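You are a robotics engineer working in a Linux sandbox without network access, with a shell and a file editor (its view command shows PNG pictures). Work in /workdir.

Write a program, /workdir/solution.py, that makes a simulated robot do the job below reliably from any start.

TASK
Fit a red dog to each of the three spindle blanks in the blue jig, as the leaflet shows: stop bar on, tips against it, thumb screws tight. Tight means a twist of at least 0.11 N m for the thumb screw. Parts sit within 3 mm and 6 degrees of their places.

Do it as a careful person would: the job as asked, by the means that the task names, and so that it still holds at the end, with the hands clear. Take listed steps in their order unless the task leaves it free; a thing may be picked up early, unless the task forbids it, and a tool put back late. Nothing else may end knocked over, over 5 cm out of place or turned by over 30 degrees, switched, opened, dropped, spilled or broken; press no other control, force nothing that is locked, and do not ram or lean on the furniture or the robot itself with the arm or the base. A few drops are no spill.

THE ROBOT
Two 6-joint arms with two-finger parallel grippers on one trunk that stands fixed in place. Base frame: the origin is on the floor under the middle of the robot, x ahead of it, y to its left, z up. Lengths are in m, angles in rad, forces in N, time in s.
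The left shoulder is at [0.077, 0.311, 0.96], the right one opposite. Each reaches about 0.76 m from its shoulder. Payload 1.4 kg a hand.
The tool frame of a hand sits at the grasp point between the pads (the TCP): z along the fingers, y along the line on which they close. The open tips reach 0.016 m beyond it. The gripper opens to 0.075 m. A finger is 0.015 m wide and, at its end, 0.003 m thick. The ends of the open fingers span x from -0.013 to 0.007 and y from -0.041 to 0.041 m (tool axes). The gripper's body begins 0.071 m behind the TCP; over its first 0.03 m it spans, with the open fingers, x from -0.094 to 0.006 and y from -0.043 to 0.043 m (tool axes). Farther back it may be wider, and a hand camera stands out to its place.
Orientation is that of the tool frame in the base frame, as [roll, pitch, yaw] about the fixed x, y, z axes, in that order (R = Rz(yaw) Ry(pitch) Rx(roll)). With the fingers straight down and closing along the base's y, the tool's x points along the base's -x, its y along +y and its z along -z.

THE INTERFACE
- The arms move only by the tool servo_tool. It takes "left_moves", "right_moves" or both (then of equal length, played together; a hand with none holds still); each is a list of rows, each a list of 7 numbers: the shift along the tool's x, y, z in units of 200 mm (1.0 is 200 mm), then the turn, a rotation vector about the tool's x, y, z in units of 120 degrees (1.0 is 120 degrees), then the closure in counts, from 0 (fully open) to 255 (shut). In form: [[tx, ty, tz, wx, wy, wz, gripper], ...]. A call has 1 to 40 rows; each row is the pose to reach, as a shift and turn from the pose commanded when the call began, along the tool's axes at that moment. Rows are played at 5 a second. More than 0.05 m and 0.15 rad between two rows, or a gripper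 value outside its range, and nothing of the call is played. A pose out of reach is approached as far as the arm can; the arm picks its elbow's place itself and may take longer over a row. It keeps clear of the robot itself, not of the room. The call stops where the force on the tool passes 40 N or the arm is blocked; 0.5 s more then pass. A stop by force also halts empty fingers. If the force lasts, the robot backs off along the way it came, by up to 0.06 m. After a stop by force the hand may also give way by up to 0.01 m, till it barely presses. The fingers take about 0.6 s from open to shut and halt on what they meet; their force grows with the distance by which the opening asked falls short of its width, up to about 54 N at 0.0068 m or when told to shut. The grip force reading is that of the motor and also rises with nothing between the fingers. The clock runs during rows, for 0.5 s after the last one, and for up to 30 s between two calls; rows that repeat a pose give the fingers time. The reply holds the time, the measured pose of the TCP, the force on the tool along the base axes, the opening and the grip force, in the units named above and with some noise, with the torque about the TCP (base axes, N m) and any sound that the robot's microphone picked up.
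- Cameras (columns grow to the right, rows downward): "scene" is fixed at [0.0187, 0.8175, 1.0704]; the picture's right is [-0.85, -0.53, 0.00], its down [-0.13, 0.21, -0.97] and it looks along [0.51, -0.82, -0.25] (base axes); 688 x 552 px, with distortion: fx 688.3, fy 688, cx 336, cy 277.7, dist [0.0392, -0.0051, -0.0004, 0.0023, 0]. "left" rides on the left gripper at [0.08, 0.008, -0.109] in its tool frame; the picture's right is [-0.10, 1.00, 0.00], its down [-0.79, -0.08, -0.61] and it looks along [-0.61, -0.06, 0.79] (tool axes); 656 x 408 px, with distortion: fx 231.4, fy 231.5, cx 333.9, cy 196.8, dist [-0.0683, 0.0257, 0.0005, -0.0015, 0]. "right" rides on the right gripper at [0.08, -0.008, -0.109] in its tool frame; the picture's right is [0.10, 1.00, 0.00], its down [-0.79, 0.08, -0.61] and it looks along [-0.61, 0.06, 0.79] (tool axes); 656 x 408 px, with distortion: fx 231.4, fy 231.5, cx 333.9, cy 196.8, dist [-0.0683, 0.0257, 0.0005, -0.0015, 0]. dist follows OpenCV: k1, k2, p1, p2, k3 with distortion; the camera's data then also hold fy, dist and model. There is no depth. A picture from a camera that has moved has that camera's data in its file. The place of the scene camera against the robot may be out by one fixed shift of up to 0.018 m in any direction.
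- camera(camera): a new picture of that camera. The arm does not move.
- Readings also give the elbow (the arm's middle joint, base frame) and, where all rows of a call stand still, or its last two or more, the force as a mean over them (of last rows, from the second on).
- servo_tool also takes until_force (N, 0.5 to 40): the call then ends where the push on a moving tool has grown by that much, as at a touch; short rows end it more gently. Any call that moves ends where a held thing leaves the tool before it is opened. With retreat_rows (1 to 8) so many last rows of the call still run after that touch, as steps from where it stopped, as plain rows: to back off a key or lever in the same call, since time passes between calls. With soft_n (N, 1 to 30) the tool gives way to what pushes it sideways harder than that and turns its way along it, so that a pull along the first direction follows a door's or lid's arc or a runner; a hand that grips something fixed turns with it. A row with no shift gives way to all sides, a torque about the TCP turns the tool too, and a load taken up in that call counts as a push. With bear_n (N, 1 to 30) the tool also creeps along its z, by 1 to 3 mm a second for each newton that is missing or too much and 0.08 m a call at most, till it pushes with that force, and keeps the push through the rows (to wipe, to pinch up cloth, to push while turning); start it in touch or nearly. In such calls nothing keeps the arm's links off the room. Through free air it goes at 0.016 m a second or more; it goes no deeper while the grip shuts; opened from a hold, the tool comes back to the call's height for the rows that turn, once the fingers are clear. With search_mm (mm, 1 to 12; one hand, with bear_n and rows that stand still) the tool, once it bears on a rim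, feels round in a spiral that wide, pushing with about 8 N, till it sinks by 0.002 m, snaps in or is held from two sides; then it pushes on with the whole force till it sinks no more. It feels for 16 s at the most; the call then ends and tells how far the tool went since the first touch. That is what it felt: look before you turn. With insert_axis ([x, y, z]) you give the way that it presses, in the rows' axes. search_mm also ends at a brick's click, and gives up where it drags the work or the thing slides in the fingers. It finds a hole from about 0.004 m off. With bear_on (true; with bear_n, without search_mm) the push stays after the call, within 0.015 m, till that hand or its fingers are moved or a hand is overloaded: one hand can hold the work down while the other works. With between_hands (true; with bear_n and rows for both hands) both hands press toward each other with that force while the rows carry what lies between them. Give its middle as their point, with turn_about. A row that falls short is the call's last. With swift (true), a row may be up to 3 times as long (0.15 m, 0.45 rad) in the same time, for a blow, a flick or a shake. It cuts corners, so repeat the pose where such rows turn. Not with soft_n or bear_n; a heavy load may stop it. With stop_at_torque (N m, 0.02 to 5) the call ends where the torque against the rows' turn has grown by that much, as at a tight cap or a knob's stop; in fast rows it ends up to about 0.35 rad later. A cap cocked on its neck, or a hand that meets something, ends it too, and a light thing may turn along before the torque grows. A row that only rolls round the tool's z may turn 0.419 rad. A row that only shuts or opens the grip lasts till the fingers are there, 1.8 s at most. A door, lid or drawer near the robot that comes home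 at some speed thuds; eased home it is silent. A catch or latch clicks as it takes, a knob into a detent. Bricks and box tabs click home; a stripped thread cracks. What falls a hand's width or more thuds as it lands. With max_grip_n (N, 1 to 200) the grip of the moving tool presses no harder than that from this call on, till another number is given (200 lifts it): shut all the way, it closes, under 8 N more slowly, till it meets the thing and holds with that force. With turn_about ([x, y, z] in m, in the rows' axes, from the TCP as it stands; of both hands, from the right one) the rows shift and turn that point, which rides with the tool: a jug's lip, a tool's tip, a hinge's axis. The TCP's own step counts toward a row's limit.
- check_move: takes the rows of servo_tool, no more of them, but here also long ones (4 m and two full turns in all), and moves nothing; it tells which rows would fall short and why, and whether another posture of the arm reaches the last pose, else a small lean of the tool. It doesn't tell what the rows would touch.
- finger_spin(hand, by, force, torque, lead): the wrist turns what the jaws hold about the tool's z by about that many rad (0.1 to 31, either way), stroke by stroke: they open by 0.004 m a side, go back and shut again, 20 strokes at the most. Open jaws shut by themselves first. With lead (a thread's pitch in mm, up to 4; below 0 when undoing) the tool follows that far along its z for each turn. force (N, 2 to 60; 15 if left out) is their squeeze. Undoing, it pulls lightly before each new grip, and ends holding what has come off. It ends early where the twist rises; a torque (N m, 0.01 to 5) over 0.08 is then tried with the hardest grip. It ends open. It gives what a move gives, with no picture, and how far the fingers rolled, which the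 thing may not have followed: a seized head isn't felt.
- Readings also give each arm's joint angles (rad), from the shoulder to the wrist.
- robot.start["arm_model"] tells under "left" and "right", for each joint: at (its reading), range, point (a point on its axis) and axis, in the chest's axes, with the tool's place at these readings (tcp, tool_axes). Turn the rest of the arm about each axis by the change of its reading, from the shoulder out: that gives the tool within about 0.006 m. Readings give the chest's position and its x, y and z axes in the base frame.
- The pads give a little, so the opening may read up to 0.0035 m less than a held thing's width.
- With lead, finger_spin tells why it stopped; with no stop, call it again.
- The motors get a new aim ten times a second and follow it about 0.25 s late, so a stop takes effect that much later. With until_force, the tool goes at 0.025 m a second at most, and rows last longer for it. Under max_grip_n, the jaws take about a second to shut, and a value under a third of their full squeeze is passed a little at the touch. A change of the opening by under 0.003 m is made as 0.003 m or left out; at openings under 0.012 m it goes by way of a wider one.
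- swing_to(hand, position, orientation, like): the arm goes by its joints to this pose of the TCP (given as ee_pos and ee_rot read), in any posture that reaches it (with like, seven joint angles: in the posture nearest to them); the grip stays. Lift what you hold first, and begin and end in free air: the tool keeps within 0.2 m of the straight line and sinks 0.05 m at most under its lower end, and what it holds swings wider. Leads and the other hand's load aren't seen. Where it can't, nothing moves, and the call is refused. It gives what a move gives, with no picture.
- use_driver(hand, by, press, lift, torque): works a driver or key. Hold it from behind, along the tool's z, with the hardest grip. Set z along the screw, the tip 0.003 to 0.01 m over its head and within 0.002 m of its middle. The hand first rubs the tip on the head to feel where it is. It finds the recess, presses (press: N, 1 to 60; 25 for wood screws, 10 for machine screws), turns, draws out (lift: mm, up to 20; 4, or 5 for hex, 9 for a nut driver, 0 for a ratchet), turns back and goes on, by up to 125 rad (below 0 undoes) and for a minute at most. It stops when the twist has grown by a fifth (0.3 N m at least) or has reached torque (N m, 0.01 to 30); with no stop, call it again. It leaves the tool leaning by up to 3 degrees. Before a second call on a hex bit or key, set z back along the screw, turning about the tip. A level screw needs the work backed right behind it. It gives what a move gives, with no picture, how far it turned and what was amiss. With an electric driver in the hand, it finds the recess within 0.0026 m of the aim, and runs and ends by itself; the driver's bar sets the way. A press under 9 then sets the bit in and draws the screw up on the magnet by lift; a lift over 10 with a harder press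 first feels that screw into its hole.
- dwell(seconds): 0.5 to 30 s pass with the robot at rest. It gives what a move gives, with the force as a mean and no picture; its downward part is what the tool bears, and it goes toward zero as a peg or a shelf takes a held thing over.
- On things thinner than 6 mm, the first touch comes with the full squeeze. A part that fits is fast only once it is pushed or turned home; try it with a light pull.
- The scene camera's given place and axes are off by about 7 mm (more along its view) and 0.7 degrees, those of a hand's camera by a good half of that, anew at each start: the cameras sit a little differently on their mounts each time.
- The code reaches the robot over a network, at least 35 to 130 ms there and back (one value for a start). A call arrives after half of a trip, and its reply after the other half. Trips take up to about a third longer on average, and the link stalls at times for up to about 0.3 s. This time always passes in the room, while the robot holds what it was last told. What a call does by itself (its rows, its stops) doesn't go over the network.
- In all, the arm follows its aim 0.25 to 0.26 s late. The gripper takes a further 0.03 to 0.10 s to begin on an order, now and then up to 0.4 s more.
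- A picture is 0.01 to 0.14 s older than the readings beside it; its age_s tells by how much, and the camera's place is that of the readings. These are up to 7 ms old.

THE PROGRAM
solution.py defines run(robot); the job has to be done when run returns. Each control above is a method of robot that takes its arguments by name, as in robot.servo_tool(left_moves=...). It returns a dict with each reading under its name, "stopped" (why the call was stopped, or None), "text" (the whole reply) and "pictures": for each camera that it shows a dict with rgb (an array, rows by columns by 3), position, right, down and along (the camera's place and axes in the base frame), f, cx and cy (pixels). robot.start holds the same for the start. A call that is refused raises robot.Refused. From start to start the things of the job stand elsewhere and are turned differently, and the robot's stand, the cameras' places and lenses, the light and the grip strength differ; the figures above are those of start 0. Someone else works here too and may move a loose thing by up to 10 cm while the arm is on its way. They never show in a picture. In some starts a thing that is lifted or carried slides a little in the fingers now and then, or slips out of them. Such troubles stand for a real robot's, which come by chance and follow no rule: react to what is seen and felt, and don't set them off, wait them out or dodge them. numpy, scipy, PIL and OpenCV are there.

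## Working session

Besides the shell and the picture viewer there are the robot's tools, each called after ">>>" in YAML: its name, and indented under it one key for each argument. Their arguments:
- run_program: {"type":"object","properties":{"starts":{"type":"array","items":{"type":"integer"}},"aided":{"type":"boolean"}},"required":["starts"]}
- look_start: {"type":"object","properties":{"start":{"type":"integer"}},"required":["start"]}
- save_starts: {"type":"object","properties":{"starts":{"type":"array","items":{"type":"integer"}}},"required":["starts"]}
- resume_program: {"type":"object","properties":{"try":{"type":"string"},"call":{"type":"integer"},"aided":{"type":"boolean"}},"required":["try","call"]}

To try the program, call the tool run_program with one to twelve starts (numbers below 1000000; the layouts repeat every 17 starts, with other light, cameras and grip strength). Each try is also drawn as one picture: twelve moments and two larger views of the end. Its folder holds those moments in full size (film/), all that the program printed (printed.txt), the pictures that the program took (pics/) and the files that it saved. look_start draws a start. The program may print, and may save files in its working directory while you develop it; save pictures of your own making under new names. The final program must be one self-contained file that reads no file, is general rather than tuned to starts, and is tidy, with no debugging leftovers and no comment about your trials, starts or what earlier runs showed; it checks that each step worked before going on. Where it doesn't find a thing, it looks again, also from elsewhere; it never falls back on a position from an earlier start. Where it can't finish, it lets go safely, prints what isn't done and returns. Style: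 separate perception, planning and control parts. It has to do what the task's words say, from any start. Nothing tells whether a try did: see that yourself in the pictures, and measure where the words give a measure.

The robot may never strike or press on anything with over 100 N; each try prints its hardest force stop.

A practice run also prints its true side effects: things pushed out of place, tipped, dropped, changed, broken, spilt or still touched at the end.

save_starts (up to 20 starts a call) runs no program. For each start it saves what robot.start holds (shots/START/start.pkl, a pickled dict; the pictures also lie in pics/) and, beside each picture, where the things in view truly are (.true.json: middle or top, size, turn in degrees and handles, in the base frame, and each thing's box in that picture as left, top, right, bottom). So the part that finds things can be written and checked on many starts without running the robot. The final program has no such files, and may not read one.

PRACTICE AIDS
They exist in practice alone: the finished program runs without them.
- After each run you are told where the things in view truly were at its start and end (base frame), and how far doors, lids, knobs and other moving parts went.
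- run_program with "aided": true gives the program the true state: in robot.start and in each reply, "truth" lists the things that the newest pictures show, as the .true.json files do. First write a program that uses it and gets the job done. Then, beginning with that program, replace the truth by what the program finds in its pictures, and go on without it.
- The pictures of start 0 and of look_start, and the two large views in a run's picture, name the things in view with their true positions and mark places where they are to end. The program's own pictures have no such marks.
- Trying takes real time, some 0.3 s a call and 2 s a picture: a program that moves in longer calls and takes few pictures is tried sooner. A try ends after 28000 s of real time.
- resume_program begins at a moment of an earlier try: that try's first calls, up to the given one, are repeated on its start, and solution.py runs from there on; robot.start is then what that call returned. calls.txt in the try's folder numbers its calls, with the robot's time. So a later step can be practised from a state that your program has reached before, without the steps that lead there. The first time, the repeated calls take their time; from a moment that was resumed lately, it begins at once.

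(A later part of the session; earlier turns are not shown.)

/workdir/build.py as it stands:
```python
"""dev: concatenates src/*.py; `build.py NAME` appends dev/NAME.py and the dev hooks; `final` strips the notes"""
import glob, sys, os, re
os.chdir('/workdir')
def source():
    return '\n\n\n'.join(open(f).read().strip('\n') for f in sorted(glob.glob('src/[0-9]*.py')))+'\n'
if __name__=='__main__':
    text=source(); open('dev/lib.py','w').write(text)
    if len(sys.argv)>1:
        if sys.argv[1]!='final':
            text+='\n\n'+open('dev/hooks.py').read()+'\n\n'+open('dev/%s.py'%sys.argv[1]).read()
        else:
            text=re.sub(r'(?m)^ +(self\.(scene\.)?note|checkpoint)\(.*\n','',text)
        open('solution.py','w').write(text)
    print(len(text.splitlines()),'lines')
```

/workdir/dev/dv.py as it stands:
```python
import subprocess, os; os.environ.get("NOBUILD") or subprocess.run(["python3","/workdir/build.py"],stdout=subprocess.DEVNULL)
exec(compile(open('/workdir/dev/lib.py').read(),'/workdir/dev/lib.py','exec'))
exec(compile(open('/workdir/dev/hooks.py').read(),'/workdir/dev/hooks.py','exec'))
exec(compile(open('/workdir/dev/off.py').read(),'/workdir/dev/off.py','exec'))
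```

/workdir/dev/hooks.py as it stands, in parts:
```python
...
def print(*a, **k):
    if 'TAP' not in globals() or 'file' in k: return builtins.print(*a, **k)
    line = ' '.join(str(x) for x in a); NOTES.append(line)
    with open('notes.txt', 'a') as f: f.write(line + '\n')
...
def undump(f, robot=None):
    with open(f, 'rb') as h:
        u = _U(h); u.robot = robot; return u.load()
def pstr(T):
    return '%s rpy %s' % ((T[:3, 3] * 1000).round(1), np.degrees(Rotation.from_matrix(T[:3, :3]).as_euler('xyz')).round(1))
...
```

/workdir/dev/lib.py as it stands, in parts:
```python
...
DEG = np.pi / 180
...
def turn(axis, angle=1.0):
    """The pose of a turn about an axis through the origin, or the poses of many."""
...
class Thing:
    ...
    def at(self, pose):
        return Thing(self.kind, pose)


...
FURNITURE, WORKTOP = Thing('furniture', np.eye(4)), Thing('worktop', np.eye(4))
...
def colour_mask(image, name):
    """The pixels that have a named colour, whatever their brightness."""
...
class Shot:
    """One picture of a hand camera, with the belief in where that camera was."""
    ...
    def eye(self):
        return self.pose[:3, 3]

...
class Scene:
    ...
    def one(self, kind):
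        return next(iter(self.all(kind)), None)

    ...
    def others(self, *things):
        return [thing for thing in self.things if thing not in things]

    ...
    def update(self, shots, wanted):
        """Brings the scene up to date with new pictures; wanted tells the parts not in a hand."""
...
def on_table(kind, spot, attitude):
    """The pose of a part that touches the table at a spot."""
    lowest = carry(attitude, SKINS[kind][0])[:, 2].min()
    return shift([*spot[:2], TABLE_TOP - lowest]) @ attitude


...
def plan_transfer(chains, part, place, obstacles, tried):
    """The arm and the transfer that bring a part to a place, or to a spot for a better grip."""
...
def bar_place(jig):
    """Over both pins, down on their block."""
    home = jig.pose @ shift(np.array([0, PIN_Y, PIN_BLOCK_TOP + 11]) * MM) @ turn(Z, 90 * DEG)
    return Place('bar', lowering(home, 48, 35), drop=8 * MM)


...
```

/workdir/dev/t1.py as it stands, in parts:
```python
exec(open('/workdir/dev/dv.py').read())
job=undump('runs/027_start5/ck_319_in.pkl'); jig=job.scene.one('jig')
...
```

View /tmp/a.png

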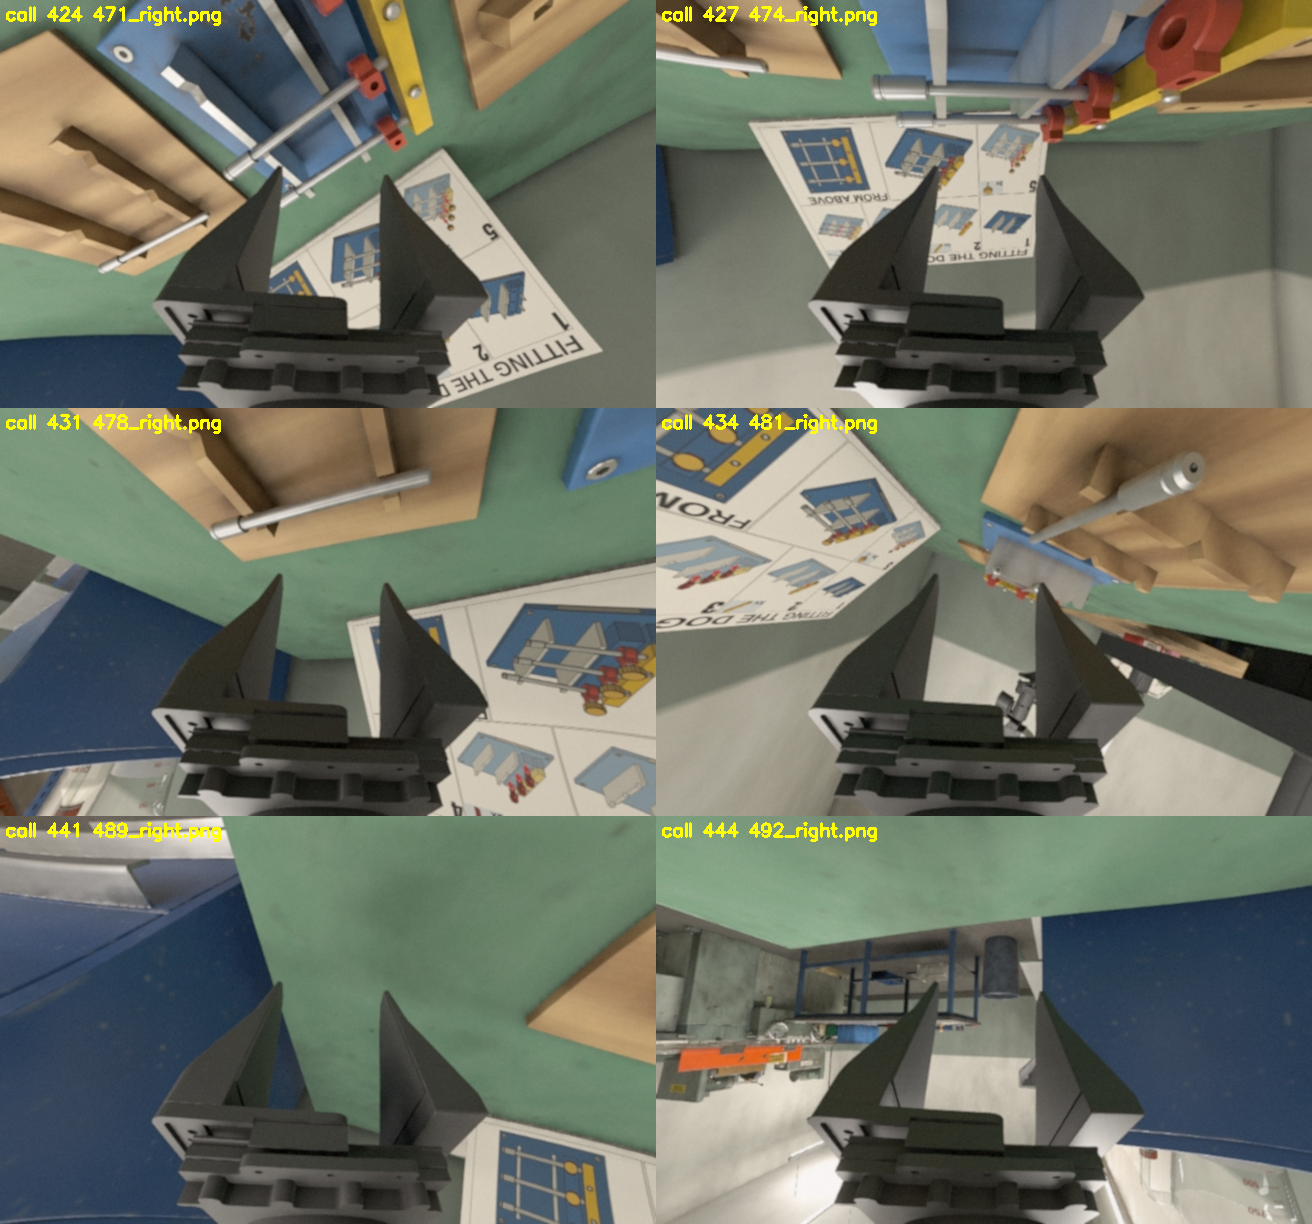

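```bash
cd /workdir && sed -n 80,154p src/10_geometry.py; sed -n 165,422p src/20_models.py
```

```text
ELBOW_STRAIGHT = np.pi / 2 - np.arctan2(0.245, 0.06)
WRIST_DROP = 0.074
WRIST_TO_TCP = np.array([-0.044, 0, -0.1663])
JOINT_LOW = np.array([-2.583, -1.535, ELBOW_STRAIGHT, -1.535, 0.035, -2.059])
JOINT_HIGH = np.array([3.019, 2.059, 3.054, 1.535, 3.106, 2.059])
LINK_MASSES = ((1.2, (0, 0, 0.13)), (0.9, (0.12, 0, 0.05)), (0.45, (0, 0, -0.05)),
               (0.4, (0, 0, -0.02)), (0.75, (-0.035, 0, -0.1)))


def mirror(side):
    return 1 if side == 'left' else -1


class Chain:
    """The kinematics of one arm on a trunk that may stand a little askew."""

    def __init__(self, side, trunk=np.eye(4), offsets=np.zeros(6)):
        self.sign, self.offsets = mirror(side), offsets
        self.base = shift(0.96 * Z) @ trunk @ shift([0.06, 0.3 * self.sign, 0])

    def moved(self, pose):
        """The same arm with its base carried by a pose."""
        chain = copy.copy(self)
        chain.base = pose @ self.base
        return chain

    def links(self, joints):
        """Poses of shoulder, elbow, forearm end, wrist and tool."""
        q = np.moveaxis(np.asarray(joints, float), -1, 0)
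        shoulder = self.base @ turn(Z, -self.sign * q[0]) @ shift(0.02 * X) @ turn(Y, q[1])
        elbow = shoulder @ shift(UPPER_ARM * Z) @ turn(Y, q[2] - np.pi / 2)
        forearm = elbow @ shift([0.245, 0, 0.06]) @ turn(Y, q[3] - np.pi / 2)
        wrist = forearm @ shift(-WRIST_DROP * Z) @ turn(X, self.sign * (q[4] - np.pi / 2))
        tool = wrist @ turn(Z, self.sign * q[5]) @ shift(WRIST_TO_TCP) @ FINGERS_DOWN
        return shoulder, elbow, forearm, wrist, tool

    def tool(self, joints):
        return self.links(joints)[-1]

    def joints(self, pose):
        """Joint angles that give a tool pose (or many); not a number where it is out of reach."""
        hand = inv(self.base) @ pose @ FINGERS_DOWN
        wrist = hand[..., :3, 3] - hand[..., :3, :3] @ WRIST_TO_TCP
        bearing = heading(wrist)
        local = turn(Z, -bearing) @ hand
        swing = np.arcsin(np.clip(-local[..., 1, 2], -1, 1))
        pitch = np.arctan2(local[..., 0, 2], local[..., 2, 2])
        roll = np.arctan2(local[..., 1, 0], local[..., 1, 1])
        out = np.hypot(wrist[..., 0], wrist[..., 1]) - 0.02 + WRIST_DROP * np.sin(pitch)
        up = wrist[..., 2] + WRIST_DROP * np.cos(pitch)
        cosine = (out ** 2 + up ** 2 - UPPER_ARM ** 2 - FOREARM ** 2) / (2 * UPPER_ARM * FOREARM)
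        bend = np.arccos(np.where(np.abs(cosine) <= 1, cosine, np.nan))
        lean = np.arctan2(out, up) - np.arctan2(FOREARM * np.sin(bend),
                                                UPPER_ARM + FOREARM * np.cos(bend))
        elbow = bend + ELBOW_STRAIGHT
        return np.stack([-self.sign * bearing, lean, elbow, pitch - lean - elbow + np.pi,
                         self.sign * swing + np.pi / 2, self.sign * roll], -1)

    def room(self, joints):
        """How far the joints are from their limits and the elbow is from straight."""
        room = np.minimum(joints - self.offsets - JOINT_LOW, JOINT_HIGH + self.offsets - joints)
        room[..., 2] -= 0.4
        return np.nan_to_num(room.min(-1), nan=-1.0)

    def jacobian(self, joints):
        """The tool's twist per radian of each joint, a row to a joint."""
        tools = self.tool(np.asarray(joints)[..., None, :] + 1e-5 * np.eye(7, 6))
        return twist_between(tools[..., 6:, :, :], tools[..., :6, :, :]) / 1e-5

    def weight_torques(self, joints):
        """Roughly the torques that the arm's own weight puts on its joints."""
        links = self.links(np.asarray(joints)[..., None, :] + 1e-4 * np.eye(7, 6))
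        energy = sum(9.8 * mass * (link @ (*middle, 1))[..., 2]
                     for link, (mass, middle) in zip(links, LINK_MASSES))
        return (energy[..., 6:] - energy[..., :6]) / 1e-4
LEVEL = (X, Y)


def draw_jig():
    """Origin on the table under the middle slot; x along the slots, y toward the pins."""
    shape = Shape(2.5)
    shape.box((-94.4, 94.4), (-127.5, 51.3), (0, 11.6), colour='blue')
    shape.box((-74.9, 74.9), (-11.05, 11.05), (11.6, SLOT_TOP), colour='blue')
    shape.box((-74.9, 74.9), (18.1, 33.7), (11.6, PIN_BLOCK_TOP), colour='blue')
    for x in SLOT_X:
        shape.chain([(x + 3.33 * i, 6.28 * j, SLOT_TOP)
                     for i, j in ((-1, -1), (1, -1), (1, 1), (-1, 1))])
    for x in (-PIN_X, PIN_X):
        shape.rod((x, PIN_Y, PIN_BLOCK_TOP), (x, PIN_Y, PIN_TOP - 1.6), 4, (False, True))
        shape.arc((x, PIN_Y, PIN_TOP), LEVEL, 2.5)
    for face in (-30.1, -92.15):
        shape.notched_plate(lambda a, t, up: (a, face + t, up), 6.25, 71.1, 11.6, 59.7,
                            SLOT_X[0], 6.94, 7.1)
    for x, y in grid((-85.15, 85.15), (-118.25, 42.05)):
        shape.arc((x, y, 14), LEVEL, 4.36)
    return shape.finish()


def draw_dog_board(stocked):
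    """Origin on the table under the middle dog; x along the rails."""
    shape = Shape(3)
    for x in RAIL_X if stocked else ():
        bore = np.array([x, 0, DOG_RAIL_TOP + 12])
        shape.rod(bore - 5.9 * X, bore + 5.9 * X, 12.1, colour='red')
    shape.box((-100, 100), (-105, 105), (0, BOARD_TOP), colour='wood')
    shape.box((-85, 85), (-14, 14), (BOARD_TOP, DOG_RAIL_TOP), colour='wood')
    shape.box((-85, 85), (-84, -56), (BOARD_TOP, SCREW_RAIL_TOP), colour='wood')
    for x in RAIL_X:
        shape.arc((x, -70, SCREW_RAIL_TOP), LEVEL, 3.4)
    return shape.finish()


def draw_blank_board(stocked):
    """Origin on the table under the middle blank; x along the blanks, toward their collars."""
    shape = Shape(3)
    for y in RACK_Y if stocked else ():
        tip = np.array([-BLANK_LENGTH / 2, y, RACK_HEIGHT])
        shape.rod(tip, tip + BLANK_COLLAR * X, 4, (True, False), 'steel')
        shape.rod(tip + BLANK_COLLAR * X, tip + BLANK_LENGTH * X, 5.8, colour='steel')
    shape.box((-100, 100), (-105, 105), (0, BOARD_TOP), colour='wood')
    for face in (-54, 30):
        shape.notched_plate(lambda a, t, up: (face + t, a, up), 8, 66, BOARD_TOP, 31.4,
                            RACK_Y[2], 6.9, 7.0)
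    return shape.finish()


def draw_leaflet():
    """Origin on the table under the middle of the sheet's lower edge; x away from the reader."""
    shape = Shape(6)
    sheet = [(0, -210, 2), (0, 210, 2), (138, 210, 265), (138, -210, 265)]
    shape.chain(sheet)
    shape.solid(sheet + [(4, -210, 0), (4, 210, 0), (190, -210, 0), (190, 210, 0)], 'white')
    return shape.finish()


def draw_bar():
    """Origin in the middle; y along the bar, z along its holes."""
    shape = Shape(2)
    shape.box((-8, 8), (-70, 70), (-11, 11), foot=True, colour='yellow')
    for y, z in grid((-PIN_X, PIN_X), (-11, 11)):
        shape.arc((0, y, z), LEVEL, 4.27)
    return shape.finish()


def draw_dog():
    """Origin in the bore; x along the bore, z toward the threaded hole."""
    shape = Shape(1)
    half, radius, boss, tail = 5.9, 12.1, 7.05, 3.0
    upper, lower = np.arccos(boss / radius), np.arccos(tail / radius)
    for x in (-half, half):
        shape.arc((x, 0, 0), (Y, Z), radius, -lower, upper)
        shape.arc((x, 0, 0), (Y, Z), radius, np.pi - upper, np.pi + lower)
        shape.arc((x, 0, 0), (Y, Z), 4.3)
        for sign in (-1, 1):
            shape.line((x, sign * boss, radius * np.sin(upper)), (x, sign * boss, DOG_TOP))
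            shape.line((x, sign * tail, -radius * np.sin(lower)), (x, sign * tail, -DOG_TAIL))
    shape.rod((-half, 0, 0), (half, 0, 0), radius, (False, False), 'red')
    for width, z in ((boss, DOG_TOP), (tail, -DOG_TAIL)):
        shape.chain([(i * half, j * width, z) for i, j in ((-1, -1), (1, -1), (1, 1), (-1, 1))])
        shape.solid(grid((-half, half), (-width, width), (0, z)), 'red')
    shape.arc((0, 0, DOG_TOP), LEVEL, 2.8)
    return shape.finish()


def draw_blank():
    """Origin in the middle; z from the tip toward the collar."""
    shape = Shape(1.5)
    half = BLANK_LENGTH / 2
    shape.rod((1 - half) * Z, (BLANK_COLLAR - half) * Z, 4, (True, False), 'steel')
    shape.rod((BLANK_COLLAR - half) * Z, (half - 1.4) * Z, 5.8, colour='steel')
    for end, chamfer, radius in ((-half, -1, 3), (half, 1.4, 4.4)):
        shape.arc(end * Z, LEVEL, radius)
        shape.cylinder((end - chamfer) * Z, end * Z, radius, 'steel')
    return shape.finish()


def draw_screw():
    """Origin in the middle of the head; z from the tip toward the head."""
    shape = Shape(1)
    top = HEAD_HEIGHT / 2
    shape.rod(top * Z, -top * Z, HEAD_RADIUS, colour='yellow')
    shape.rod(-top * Z, (top - COLLAR_END) * Z, 5.2, (False, True), 'yellow')
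    shape.rod((top - COLLAR_END) * Z, (top - SCREW_LENGTH) * Z, 2.5, (False, True), 'steel')
    return shape.finish()


def draw_furniture():
    """The table, the robot's own stand and the cabinet to its right, in the base frame."""
    shape = Shape(10)
    shape.solid(grid((150, 1200), (-900, 900), (600, TABLE_TOP / MM)))
    shape.solid(grid((-200, 150), (-450, 450), (600, 930)))
    shape.solid(grid((430, 1200), (-1200, -560), (600, 1100)))
    return shape.finish()


def draw_worktop():
    """The part of the table's top on which things are looked for, in the base frame."""
    shape = Shape(10)
    shape.solid(grid((200, 950), (-620, 650), (TABLE_TOP / MM - 1, TABLE_TOP / MM)))
    return shape.finish()


def draw_unknown():
    """Where things may stand before the table has been surveyed, in the base frame."""
    shape = Shape(10)
    shape.solid(grid((150, 1200), (-900, 900), (600, 785)))
    shape.solid([(x, y, z) for x, z in ((680, 740), (800, 1010), (1200, 740), (1200, 1010))
                 for y in (-900, 900)])
    return shape.finish()


# Rows of z, back edge x, inner face y and outer face y, measured from the pad.
FINGER_PROFILE = np.array([(16, -3, 0, 3.2), (4, -16.7, 0.4, 5.2), (-8, -26.9, 0.9, 6.9),
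                           (-30, -45.4, 2, 15.4), (-48, -62, 2.8, 22.6), (-66, -94, 3.7, 25)])


def draw_finger(sign):
    """One finger in the tool frame, with the gripper shut."""
    shape = Shape(1.2)
    z, back, inner, outer = FINGER_PROFILE.T
    front = 6.8 + (16 - z) * 0.01
    shape.chain(np.c_[front, sign * outer, z][:5], closed=False)
    shape.chain(np.c_[back, sign * (inner - 0.2), z][:4], closed=False)
    shape.chain(np.c_[front, sign * (inner - 0.2), z][1:], closed=False)
    shape.line((front[0], sign * 0.7, z[0]), (front[0], sign * 2.7, z[0]))
    shape.line((front[0] - 1, 0, z[0]), (back[0], 0, z[0]))
    rings = [[(front[k], sign * inner[k], z[k]), (front[k], sign * outer[k], z[k]),
              (back[k], sign * inner[k], z[k]), (back[k], sign * max(3, 0.6 * outer[k]), z[k])]
             for k in range(len(z))]
    for upper, lower in zip(rings, rings[1:]):
        shape.solid(upper + lower)
    return shape.finish()


def draw_hand():
    """The gripper's body and the wrist, in the tool frame."""
    shape = Shape(5)
    shape.solid(grid((-94, 7), (-50, 50), (-101, -64)))
    shape.cylinder((-44, 0, -101), (-44, 0, -200), 38)
    return shape.finish()


CAMERA_SEAT = np.array([80, 0, -109])


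def draw_camera():
    """The hand camera and its stalk, in the tool frame."""
    shape = Shape(5)
    shape.solid(carry(turn(Y, -37.6 * DEG), grid((-15, 15), (-23, 23), (-28, 2))) + CAMERA_SEAT)
    shape.cylinder((85, 0, -118), (-10, 0, -125), 9)
    return shape.finish()


def draw_link(*points):
    """A link of the arm, as a thick tube through some points."""
    shape = Shape(10)
    for start, end in zip(points, points[1:]):
        shape.cylinder(start, end, 42)
    return shape.finish()


SHAPES = {'jig': draw_jig(), 'dog board': draw_dog_board(False),
          'full dog board': draw_dog_board(True), 'blank board': draw_blank_board(False),
          'full blank board': draw_blank_board(True),
          'leaflet': draw_leaflet(), 'bar': draw_bar(), 'dog': draw_dog(), 'blank': draw_blank(),
          'screw': draw_screw(), 'furniture': draw_furniture(), 'hand': draw_hand(),
          'camera': draw_camera(), 'finger+': draw_finger(1), 'finger-': draw_finger(-1),
          'worktop': draw_worktop(), 'unknown': draw_unknown(),
          'upper arm': draw_link((0, 0, 0), (0, 0, 290)),
          'forearm': draw_link((-30, 0, 0), (50, 0, 60), (280, 0, 60)),
          'wrist': draw_link((0, 0, 20), (0, 0, -100))}
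SKINS = {kind: SHAPES[kind].skin(spacing * MM) for kind, spacing in (
    ('bar', 4), ('dog', 3), ('blank', 3), ('screw', 2.5), ('finger+', 4), ('finger-', 4),
    ('hand', 12), ('camera', 8), ('jig', 12), ('dog board', 12), ('blank board', 12),
    ('full dog board', 12), ('full blank board', 12),
    ('leaflet', 30), ('worktop', 30), ('upper arm', 40), ('forearm', 30), ('wrist', 20))}


@dataclass(eq=False)
class Thing:
    """A drawing at a pose; a part is seated once it is known to be in its place on the jig."""
    kind: str
    pose: np.ndarray
    seated: bool = False

    @property
    def shape(self):
        return SHAPES[self.kind]

    @property
    def middle(self):
        return carry(self.pose, self.shape.middle)

    @property
    def lengthwise(self):
        """The direction in which the thing is longest."""
        return self.pose[:3, np.argmax(self.shape.high - self.shape.low)]

    def at(self, pose):
        return Thing(self.kind, pose)


def hand_things(pose, gap):
    """Fingers, body and camera of a hand at a tool pose."""
    return [Thing('finger+', pose @ shift(gap / 2 * Y)),
            Thing('finger-', pose @ shift(-gap / 2 * Y)),
            Thing('hand', pose), Thing('camera', pose)]


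def arm_things(chain, joints, gap):
    """The hand and the links of an arm in a posture."""
    *links, _, tool = chain.links(joints)
    return hand_things(tool, gap) + [Thing(kind, pose) for kind, pose
                                     in zip(('upper arm', 'forearm', 'wrist'), links)]


FURNITURE, WORKTOP = Thing('furniture', np.eye(4)), Thing('worktop', np.eye(4))


def skin_of(things):
    """Points on the faces of some things, in the base frame."""
    return np.concatenate([carry(thing.pose, SKINS[thing.kind][0]) for thing in things])


def distances(points, things, limit):
    """The distance of each point from the nearest of some things, up to a limit."""
    low, high = points.min(0) - limit, points.max(0) + limit
    least = np.full(len(points), limit)
    for thing in things:
        middle = thing.middle
        if norm(middle - np.clip(middle, low, high)) < thing.shape.size:
            least = np.minimum(least, thing.shape.distances(carry(inv(thing.pose), points), limit))
    return least
```

```bash
cd /workdir && cat src/30_vision.py
```

```text
# ======================================================================================
# Perception: pictures and outlines
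# ======================================================================================

def stiffness(turns, shifts):
    """The weight matrix of a belief in a pose, from its standard deviations."""
    return np.diag(1 / np.r_[np.broadcast_to(turns, 3), np.broadcast_to(shifts, 3)] ** 2)


FREE = stiffness(20 * DEG, 15 * MM)
FIXED = stiffness(0.001 * DEG, 0.001 * MM)
EDGE_NOISE = 1.0  # in pixels
SECTORS = 8  # edge directions that are told apart
UNTOLD = 0.375  # the trace of a colour where a picture cannot tell, between 0 and 1


def disc(radius):
    return cv2.getStructuringElement(cv2.MORPH_ELLIPSE, (2 * radius + 1,) * 2)


def colour_mask(image, name):
    """The pixels that have a named colour, whatever their brightness."""
    red, green, blue = np.moveaxis(cv2.GaussianBlur(image, (0, 0), 0.7) + 2, -1, 0)
    top = np.maximum(np.maximum(red, green), blue)
    low = np.minimum(np.minimum(red, green), blue)
    yellow = (np.minimum(red, green) - blue > 0.45 * top) & (red > 0.95 * green) & (top > 25)
    scarlet = (red > 1.75 * green) & (red > 1.75 * blue) & (top > 25)
    grey = top - low < 0.25 * top
    return {'yellow': yellow, 'red': scarlet,
            'blue': (blue > 1.45 * red) & (blue > 1.12 * green) & (top > 25),
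            'wood': (red > 1.08 * green) & (red > 1.3 * blue) & (top > 25) & ~yellow & ~scarlet,
            'white': grey & (top > 70), 'steel': (top - low < 0.18 * top) & (top > 45)}[name]


class Shot:
    """One picture of a hand camera, with the belief in where that camera was."""

    def __init__(self, picture, side, readings, gap, bystanders):
        self.side, self.readings, self.gap, self.bystanders = side, readings, gap, bystanders
        self.rgb = np.asarray(picture['rgb'], np.uint8)
        self.lens = np.array([[picture['f'], 0, picture['cx']],
                              [0, picture.get('fy', picture['f']), picture['cy']], [0, 0, 1.0]])
        self.distortion = np.array(picture.get('dist', np.zeros(5)), float)
        self.pose, self.weight = np.eye(4), FIXED
        self.covered = np.zeros(self.rgb.shape[:2], bool)

    @property
    def eye(self):
        return self.pose[:3, 3]

    @functools.lru_cache(3)
    def image(self):
        return self.rgb.astype(np.float32)

    @functools.lru_cache(60)
    def colour(self, name):
        return colour_mask(self.image(), name)

    def pixels(self, points, pose=None):
        """Pixels of base frame points; far outside the picture for those behind the lens."""
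        pose = self.pose if pose is None else pose
        local = (points - pose[:3, 3]) @ pose[:3, :3]
        depth = np.maximum(local[..., 2], 1e-3)
        x, y = np.clip(local[..., 0] / depth, -2.5, 2.5), np.clip(local[..., 1] / depth, -2.5, 2.5)
        k1, k2, p1, p2, k3 = self.distortion
        r2 = x * x + y * y
        gain = 1 + r2 * (k1 + r2 * (k2 + r2 * k3))
        bent = np.stack([x * gain + 2 * p1 * x * y + p2 * (r2 + 2 * x * x),
                         y * gain + p1 * (r2 + 2 * y * y) + 2 * p2 * x * y], -1)
        pixels = bent * np.diag(self.lens)[:2] + self.lens[:2, 2]
        return np.where(local[..., 2:] > 0.015, pixels, -1e4)

    def ray(self, pixel):
        """The direction in which a pixel looks, in the base frame."""
        flat = cv2.undistortPoints(np.array([[pixel]], float), self.lens, self.distortion).ravel()
        return unit(self.pose[:3, :3] @ np.r_[flat, 1])

    def cells(self, pixels):
        """Row and column of each pixel, and whether it is in the open part of the picture."""
        height, width = self.covered.shape
        column = np.clip(np.rint(pixels[..., 0]), 0, width - 1).astype(int)
        row = np.clip(np.rint(pixels[..., 1]), 0, height - 1).astype(int)
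        inside = (column > 2) & (column < width - 3) & (row > 2) & (row < height - 3)
        return row, column, inside & ~self.covered[row, column]

    def silhouette(self, things, swell, colours=None):
        """The pixels that some things, or their solids of some colours, take up; swollen a bit."""
        mask = np.zeros(self.covered.shape, np.uint8)
        for thing in things:
            points, owners = SKINS[thing.kind]
            for owner, colour in enumerate(thing.shape.colours):
                if colours is None or colour in colours:
                    pixels = self.pixels(carry(thing.pose, points[owners == owner]))
                    pixels = pixels[np.abs(pixels).max(1) < 900].round().astype(np.int32)
                    if len(pixels) > 2:
                        cv2.fillConvexPoly(mask, cv2.convexHull(pixels), 1)
        return cv2.dilate(mask, disc(swell)) > 0

    def traces(self, colour, scenery):
        """1 where a colour shows that the scenery does not explain, 0 where it does not show."""
        shown = self.colour(colour).astype(np.uint8)
        explained = self.silhouette(scenery, 4, [colour]) | self.silhouette(scenery, 12, ['white'])
        if colour == 'steel':
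            shown = cv2.dilate(shown, disc(1))
            explained |= cv2.erode(self.silhouette([WORKTOP], 0).astype(np.uint8), disc(8)) == 0
            jigs = [thing for thing in scenery if thing.kind == 'jig']
            explained |= self.silhouette(jigs, 4, [None])
        untold = self.covered | self.silhouette(self.bystanders, 4) | explained & (shown > 0)
        return np.where(untold, np.float32(UNTOLD), shown)

    def sample(self, values, points):
        """A map's values where some points appear."""
        row, column, inside = self.cells(self.pixels(points))
        return np.where(inside, values[row, column], UNTOLD)

    @functools.lru_cache(9)
    def edge_maps(self, slack):
        """For each sector of directions: is there an edge that way within some pixels?"""
        smooth = cv2.GaussianBlur(self.image(), (0, 0), 0.8)
        du, dv = cv2.Sobel(smooth, -1, 1, 0) / 8, cv2.Sobel(smooth, -1, 0, 1) / 8
        slopes = [norm(du * np.float32(np.cos(a)) + dv * np.float32(np.sin(a)), axis=2)
                  for a in np.arange(SECTORS) * np.pi / SECTORS]
        maps = []
        for k, slope in enumerate(slopes):
            sharp = np.maximum(slope - slopes[k - SECTORS // 2] - 0.5, 0)
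            near = cv2.dilate(sharp / (sharp + 4), disc(slack))
            maps.append((255 * cv2.GaussianBlur(near, (0, 0), 0.5 + slack / 2)).astype(np.uint8))
        return np.array(maps)

    def find_edges(self, pixels, normals, reach, shiny, knurled):
        """The offset along each normal to the likeliest edge, and that edge's clarity.

        shiny is 1 or -1 where a steel rod lies that way along the normal. Its highlights pass
        for edges, so only hue counts in a wide search and wherever it gets brighter inward.
        On a knurled flank the grooves do, so changes of shade count for little.
        """
        steps = np.arange(-reach - 1.5, reach + 1.51, 0.5)
        tangents = normals @ [[0, -1], [1, 0]]
        profile = 0
        for aside in (-1, 0, 1):
            spots = (pixels + aside * tangents)[:, None] + steps[:, None] * normals[:, None]
            profile = profile + cv2.remap(self.image(), spots.astype(np.float32), None,
                                          cv2.INTER_CUBIC, borderMode=cv2.BORDER_REPLICATE) / 3
        change = profile[:, 3:] - profile[:, :-3]
        brighter = change.mean(2, keepdims=True)
        glare = brighter * shiny[:, None, None] > 0 if reach < 3 else shiny.any()
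        change = np.where(glare, 1.8 * change - 1.75 * brighter, change)
        hue = unit(profile[knurled, 3:] + profile[knurled, :-3])
        shading = hue * np.sum(change[knurled] * hue, axis=2, keepdims=True)
        change[knurled] = 1.8 * change[knurled] - 1.75 * shading
        slope = norm(change, axis=2) / 1.5
        middles = (steps[4:-1] + steps[1:-4]) / 2
        before, here, after = slope[:, :-2], slope[:, 1:-1], slope[:, 2:]
        offsets = middles + 0.25 * (before - after) / np.minimum(before - 2 * here + after, -1e-6)
        merit = ((here >= before) & (here > after) & (here > 2)) * here / (here + 12)
        merit = merit * np.exp(-0.5 * (middles / (0.8 * reach)) ** 2)
        best = np.arange(len(pixels)), merit.argmax(1)
        found = merit[best] > 0
        return np.where(found, offsets[best], 0), found * here[best] ** 2 / (here[best] ** 2 + 64)


def unhidden(eye, points, things, owner=None):
    """Which points, of an owner or of none, can be seen from an eye past some things."""
    seen = np.ones(len(points), bool)
    for thing in ([owner] if owner else []) + things:
        rays = points[seen] - eye
        to_middle = thing.middle - eye
        along = np.clip(rays @ to_middle / (np.sum(rays ** 2, axis=1) + 1e-12), 0, 1)
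        if (norm(along[:, None] * rays - to_middle, axis=1) < thing.shape.size).any():
            back = inv(thing.pose)
            swell = 0.7 * MM if 'finger' in thing.kind and thing is not owner else -0.15 * MM
            seen[seen] = ~thing.shape.hides(carry(back, eye), carry(back, points[seen]), swell)
    return seen


def outline(shot, view, thing, blockers, crop=True):
    """A thing's visible edge points from a camera pose, with their pixels, normals and numbers."""
    eye = view[:3, 3]
    points = carry(thing.pose, thing.shape.edge_points(carry(inv(thing.pose), eye)))
    pixels = shot.pixels(points, view)
    chosen = np.nonzero(shot.cells(pixels)[2] if crop else pixels[:, 0] > -1e3)[0]
    chosen = chosen[unhidden(eye, points[chosen], blockers, thing)]
    ahead = points[chosen] + 1e-4 * thing.shape.directions[chosen] @ thing.pose[:3, :3].T
    normals = unit(shot.pixels(ahead, view) - pixels[chosen]) @ [[0, 1], [-1, 0]]
    return points[chosen], pixels[chosen], normals, chosen


def uncrowded(pixels, normals, strokes):
    """Which edge points have no other edge running close beside them."""
    clear = np.ones(len(pixels), bool)
    if len(pixels):
        pairs = cKDTree(pixels).query_pairs(4.0, output_type='ndarray')
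        a, b = np.r_[pairs, pairs[:, ::-1]].T
        step = pixels[b] - pixels[a]
        beside = np.abs(np.sum(step * normals[a], axis=1))
        parallel = np.abs(np.sum(normals[a] * normals[b], axis=1)) > 0.8
        clear[a[(strokes[a] != strokes[b]) & parallel & (beside > 0.3) & (beside < 2.2)
                & (np.sum(step ** 2, axis=1) - beside ** 2 < 4)]] = False
    return clear


@dataclass
class Fit:
    """Poses and weights of the shots and then the things, and how well each thing matched."""
    poses: list
    weights: list
    match: np.ndarray
    support: np.ndarray


def edge_evidence(shot, view, thing, blockers, reach):
    """Compares a thing's outline from a camera pose with the edges within a reach (pixels).

    Gives, for each visible edge point, how twists of camera and thing move it across its edge,
    the offset to the edge that was found, and that edge's clarity; None if too few are visible.
    """
    points, pixels, normals, chosen = outline(shot, view, thing, blockers)
    if reach < 3:
        kept = uncrowded(pixels, normals, thing.shape.numbers[chosen])
        points, pixels, normals, chosen = points[kept], pixels[kept], normals[kept], chosen[kept]
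    if len(points) < 3:
        return None
    shiny = -np.sign(thing.shape.radii[chosen]) * (thing.kind == 'blank')
    knurled = (np.abs(thing.shape.radii[chosen]) > 0.01) & (thing.kind == 'screw')
    slope = np.stack([np.sum((shot.pixels(points + 1e-5 * axis, view) - pixels) * normals, axis=1)
                      / 1e-5 for axis in (X, Y, Z)], 1)
    effect = np.c_[-np.cross(points - view[:3, 3], slope), -slope,
                   np.cross(points - thing.pose[:3, 3], slope), slope]
    return effect, *shot.find_edges(pixels, normals, reach, shiny, knurled)


def align(shots, things, weights, scenery=(), reaches=(5, 3, 2, 2), shot_weights=None):
    """Moves cameras and things until the things' outlines lie on the edges in the pictures.

    The weights hold them back at their present poses. The scenery only blocks the view.
    There is one round for each of the reaches, within which edges are looked for.
    """
    beliefs = [body.pose for body in list(shots) + list(things)]
    poses = list(beliefs)
    size = 6 * len(poses)
    prior = np.zeros((size, size))
    for k, weight in enumerate(list(shot_weights or [s.weight for s in shots]) + list(weights)):
        prior[6 * k:6 * k + 6, 6 * k:6 * k + 6] = weight
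    for reach in reaches:
        placed = [thing.at(pose) for thing, pose in zip(things, poses[len(shots):])]
        blocks = []
        for (s, shot), (t, thing) in itertools.product(enumerate(shots), enumerate(placed)):
            blockers = placed[:t] + placed[t + 1:] + list(scenery) + shot.bystanders
            evidence = edge_evidence(shot, poses[s], thing, blockers, reach)
            if evidence:
                first = 6 * (len(shots) + t)
                blocks.append((t, np.r_[6 * s:6 * s + 6, first:first + 6], *evidence))
        pull = prior @ np.concatenate([twist_between(*pair) for pair in zip(poses, beliefs)])
        step = np.zeros(size)
        for width in reach / np.array([1, 2, 3, 4]):
            total, push = prior.copy(), pull.copy()
            for _, columns, effect, offsets, clarity in blocks:
                trust = clarity / (1 + ((offsets - effect @ step[columns]) / width) ** 2) ** 2
                weighted = effect.T * trust / EDGE_NOISE ** 2
                total[np.ix_(columns, columns)] += weighted @ effect
                push[columns] += weighted @ offsets
            step = np.linalg.solve(total, push)
        poses = [nudge(pose, twist) for pose, twist in zip(poses, step.reshape(-1, 6))]
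    hits, support = np.zeros(len(things)), np.zeros(len(things))
    for t, columns, effect, offsets, clarity in blocks:
        hits[t] += np.sum((np.abs(offsets - effect @ step[columns]) < 0.8) & (clarity > 0.1))
        support[t] += len(offsets)
    spread = inv(total)
    return Fit(poses, [inv(spread[k:k + 6, k:k + 6]) for k in range(0, size, 6)],
               hits / np.maximum(support, 1), support)


def painted_points(shot, thing, blockers):
    """Visible points of a thing's coloured faces, by colour."""
    points, owners = SKINS[thing.kind]
    points = carry(thing.pose, points)
    colours = np.array(thing.shape.colours)[owners]
    seen = unhidden(shot.eye, points, blockers, thing)
    return {name: points[seen & (colours == name)] for name in set(thing.shape.colours) - {None}}


def colour_match(shots, thing, scenery):
    """For each of a thing's colours, the share of its visible surface that has that colour."""
    counts = {}
    for shot in shots:
        for name, points in painted_points(shot, thing, scenery + shot.bystanders).items():
            row, column, inside = shot.cells(shot.pixels(points))
            near = cv2.dilate(shot.colour(name).astype(np.uint8), np.ones((3, 3)))
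            hits = near[row, column][inside].sum()
            counts[name] = counts.get(name, 0) + np.array([hits, inside.sum()])
    return {name: (hits + 1) / (count + 3) for name, (hits, count) in counts.items()}


def rate_guesses(shots, thing, offsets, scenery, slack):
    """How well a thing matches the pictures when it is shifted by each of some offsets."""
    edge_sum, edge_count, colour_sum, colour_count = np.zeros((4, len(offsets)))
    for shot in shots:
        blockers = scenery + shot.bystanders
        points, _, normals, _ = outline(shot, shot.pose, thing, blockers, crop=False)
        thin = slice(None, None, len(points) // 150 + 1)
        sector = np.rint(heading(normals[thin]) / np.pi * SECTORS).astype(int) % SECTORS
        row, column, inside = shot.cells(shot.pixels(points[thin] + offsets[:, None]))
        edge_sum += np.sum(shot.edge_maps(slack)[sector, row, column] * inside, axis=1) / 255
        edge_count += inside.sum(1)
        for name, points in painted_points(shot, thing, blockers).items():
            thin = slice(None, None, len(points) // 80 + 1)
            row, column, inside = shot.cells(shot.pixels(points[thin] + offsets[:, None]))
            colour_sum += np.sum(shot.colour(name)[row, column] & inside, axis=1)
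            colour_count += inside.sum(1)
    return edge_sum / (edge_count + 15) + 0.6 * colour_sum / (colour_count + 8)
```

```bash
cd /workdir && cat > /tmp/m.py <<'E'
exec(open('/workdir/dev/dv.py').read())
import glob
cams=[int(l.split()[0]) for l in open('runs/036_start40/calls.txt') if l.split()[-1]=='camera']
fs=sorted((f for f in glob.glob('runs/036_start40/pics/*.png') if not os.path.basename(f).startswith('000')),key=lambda f:int(os.path.basename(f).split('_')[0]))
ims=[]
for c,f in zip(cams,fs):
    if c in (431,434,451,454,458,461,480,483,490,493):
        i=cv2.imread(f); m=colour_mask(i[...,::-1].astype(np.float32),'steel')
        j=i.copy(); j[m]=(j[m]*.5+np.array([255,0,255])*.5).astype('uint8'); cv2.putText(j,str(c),(5,20),0,.6,(0,255,255),2); ims.append(j[:250])
cv2.imwrite('/tmp/a.png',np.vstack([np.hstack(ims[i:i+2]) for i in range(0,len(ims),2)]))
E
python3 /tmp/m.py
```

```text
(no output)
```

View /tmp/a.png

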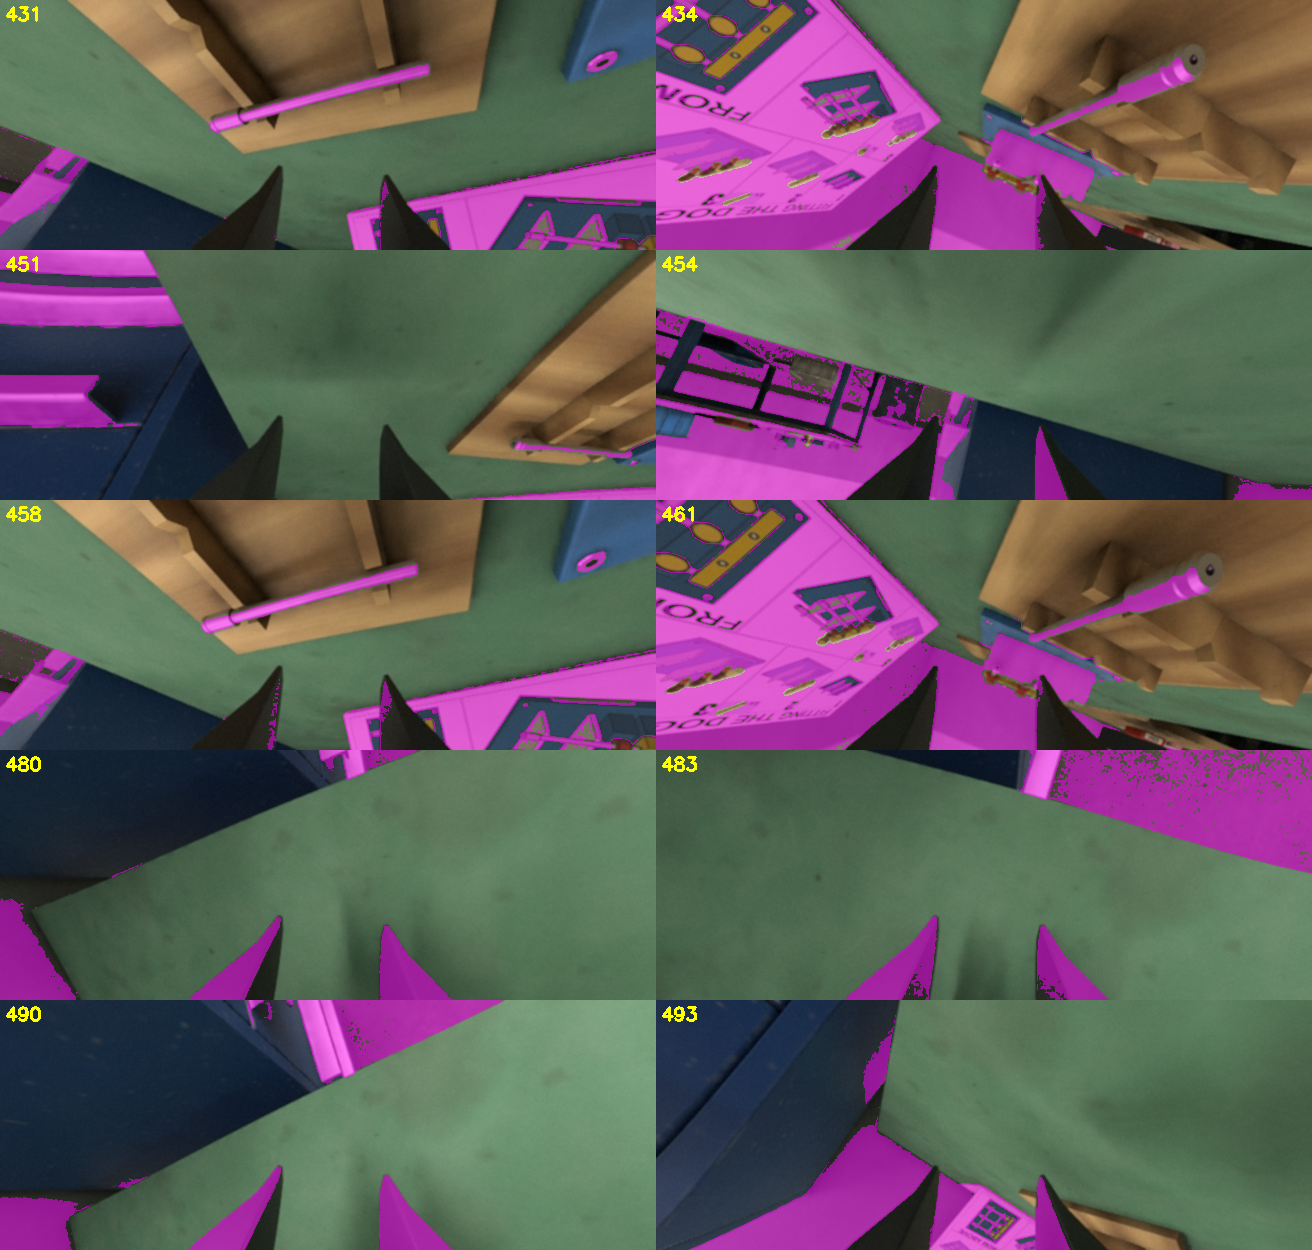

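```bash
cd /workdir && ls runs/035_start24 | head -30; cat > /tmp/r1.py <<'E'
exec(open('/workdir/dev/dv.py').read())
import glob,time
f=sorted(glob.glob('runs/035_start24/ck_*finding*.pkl'))[0]
Shot.__setstate__=lambda s,d: s.__dict__.update(d)
job=undump(f); sc=job.scene; bar=sc.one('bar'); print(pstr(bar.pose))
place=bar_place(sc.one('jig')); obst=sc.others(bar)+[FURNITURE]
for att,nm in ((np.eye(4),'stand'),(turn(Y,90*DEG),'flat')):
  for yaw in (0,45,90):
    out=[]
    for x in (.68,.70,.72,.74,.76,.78,.80):
        p=bar.at(on_table('bar',(x,.31),turn(Z,yaw*DEG)@att))
        try:
            k,t=plan_transfer(job.chains,p,place,obst,[]); out.append('%.2f:%.1f%s'%(x,t.cost,'' if t.place is place else 'a'))
        except Setback: out.append('%.2f:--'%x)
    print(nm,yaw,*out,flush=True)
E
python3 /tmp/r1.py
```

```text
calls.txt
ck_108_stop_bar.pkl
ck_1100_near_thumb_screw.pkl
ck_1101_end.pkl
ck_153_far_dog.pkl
ck_196_middle_dog.pkl
ck_220_setback.pkl
ck_265_near_dog.pkl
ck_312_far_blank.pkl
ck_368_middle_blank.pkl
ck_415_near_blank.pkl
ck_423_far_tip.pkl
ck_64_finding_the_things.pkl
ck_656_far_thumb_screw.pkl
ck_663_middle_tip.pkl
ck_693_setback.pkl
ck_922_middle_thumb_screw.pkl
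ck_930_near_tip.pkl
film.png
moves.txt
notes.txt
printed.txt
recognise_064_0.pkl
recognise_064_1.pkl
recognise_064_2.pkl
recognise_064_3.pkl
recognise_064_4.pkl
recognise_064_5.pkl
recognise_064_6.pkl
recognise_071_7.pkl
[700.7 283.3 751.9] rpy [   0.     2.3 -179.8]
stand 0 0.68:5.6 0.70:7.4 0.72:8.8 0.74:18.5 0.76:-- 0.78:-- 0.80:--
stand 45 0.68:2.4 0.70:2.8 0.72:4.0 0.74:4.5 0.76:5.6 0.78:15.3 0.80:--
stand 90 0.68:3.1 0.70:2.4 0.72:2.0 0.74:2.8 0.76:3.4 0.78:16.0 0.80:--
flat 0 0.68:17.6a 0.70:-- 0.72:-- 0.74:-- 0.76:-- 0.78:-- 0.80:--
flat 45 0.68:2.9a 0.70:4.2a 0.72:5.7a 0.74:16.6a 0.76:17.8a 0.78:-- 0.80:--
flat 90 0.68:5.3a 0.70:2.7a 0.72:2.3a 0.74:3.0a 0.76:3.7a 0.78:-- 0.80:--
```

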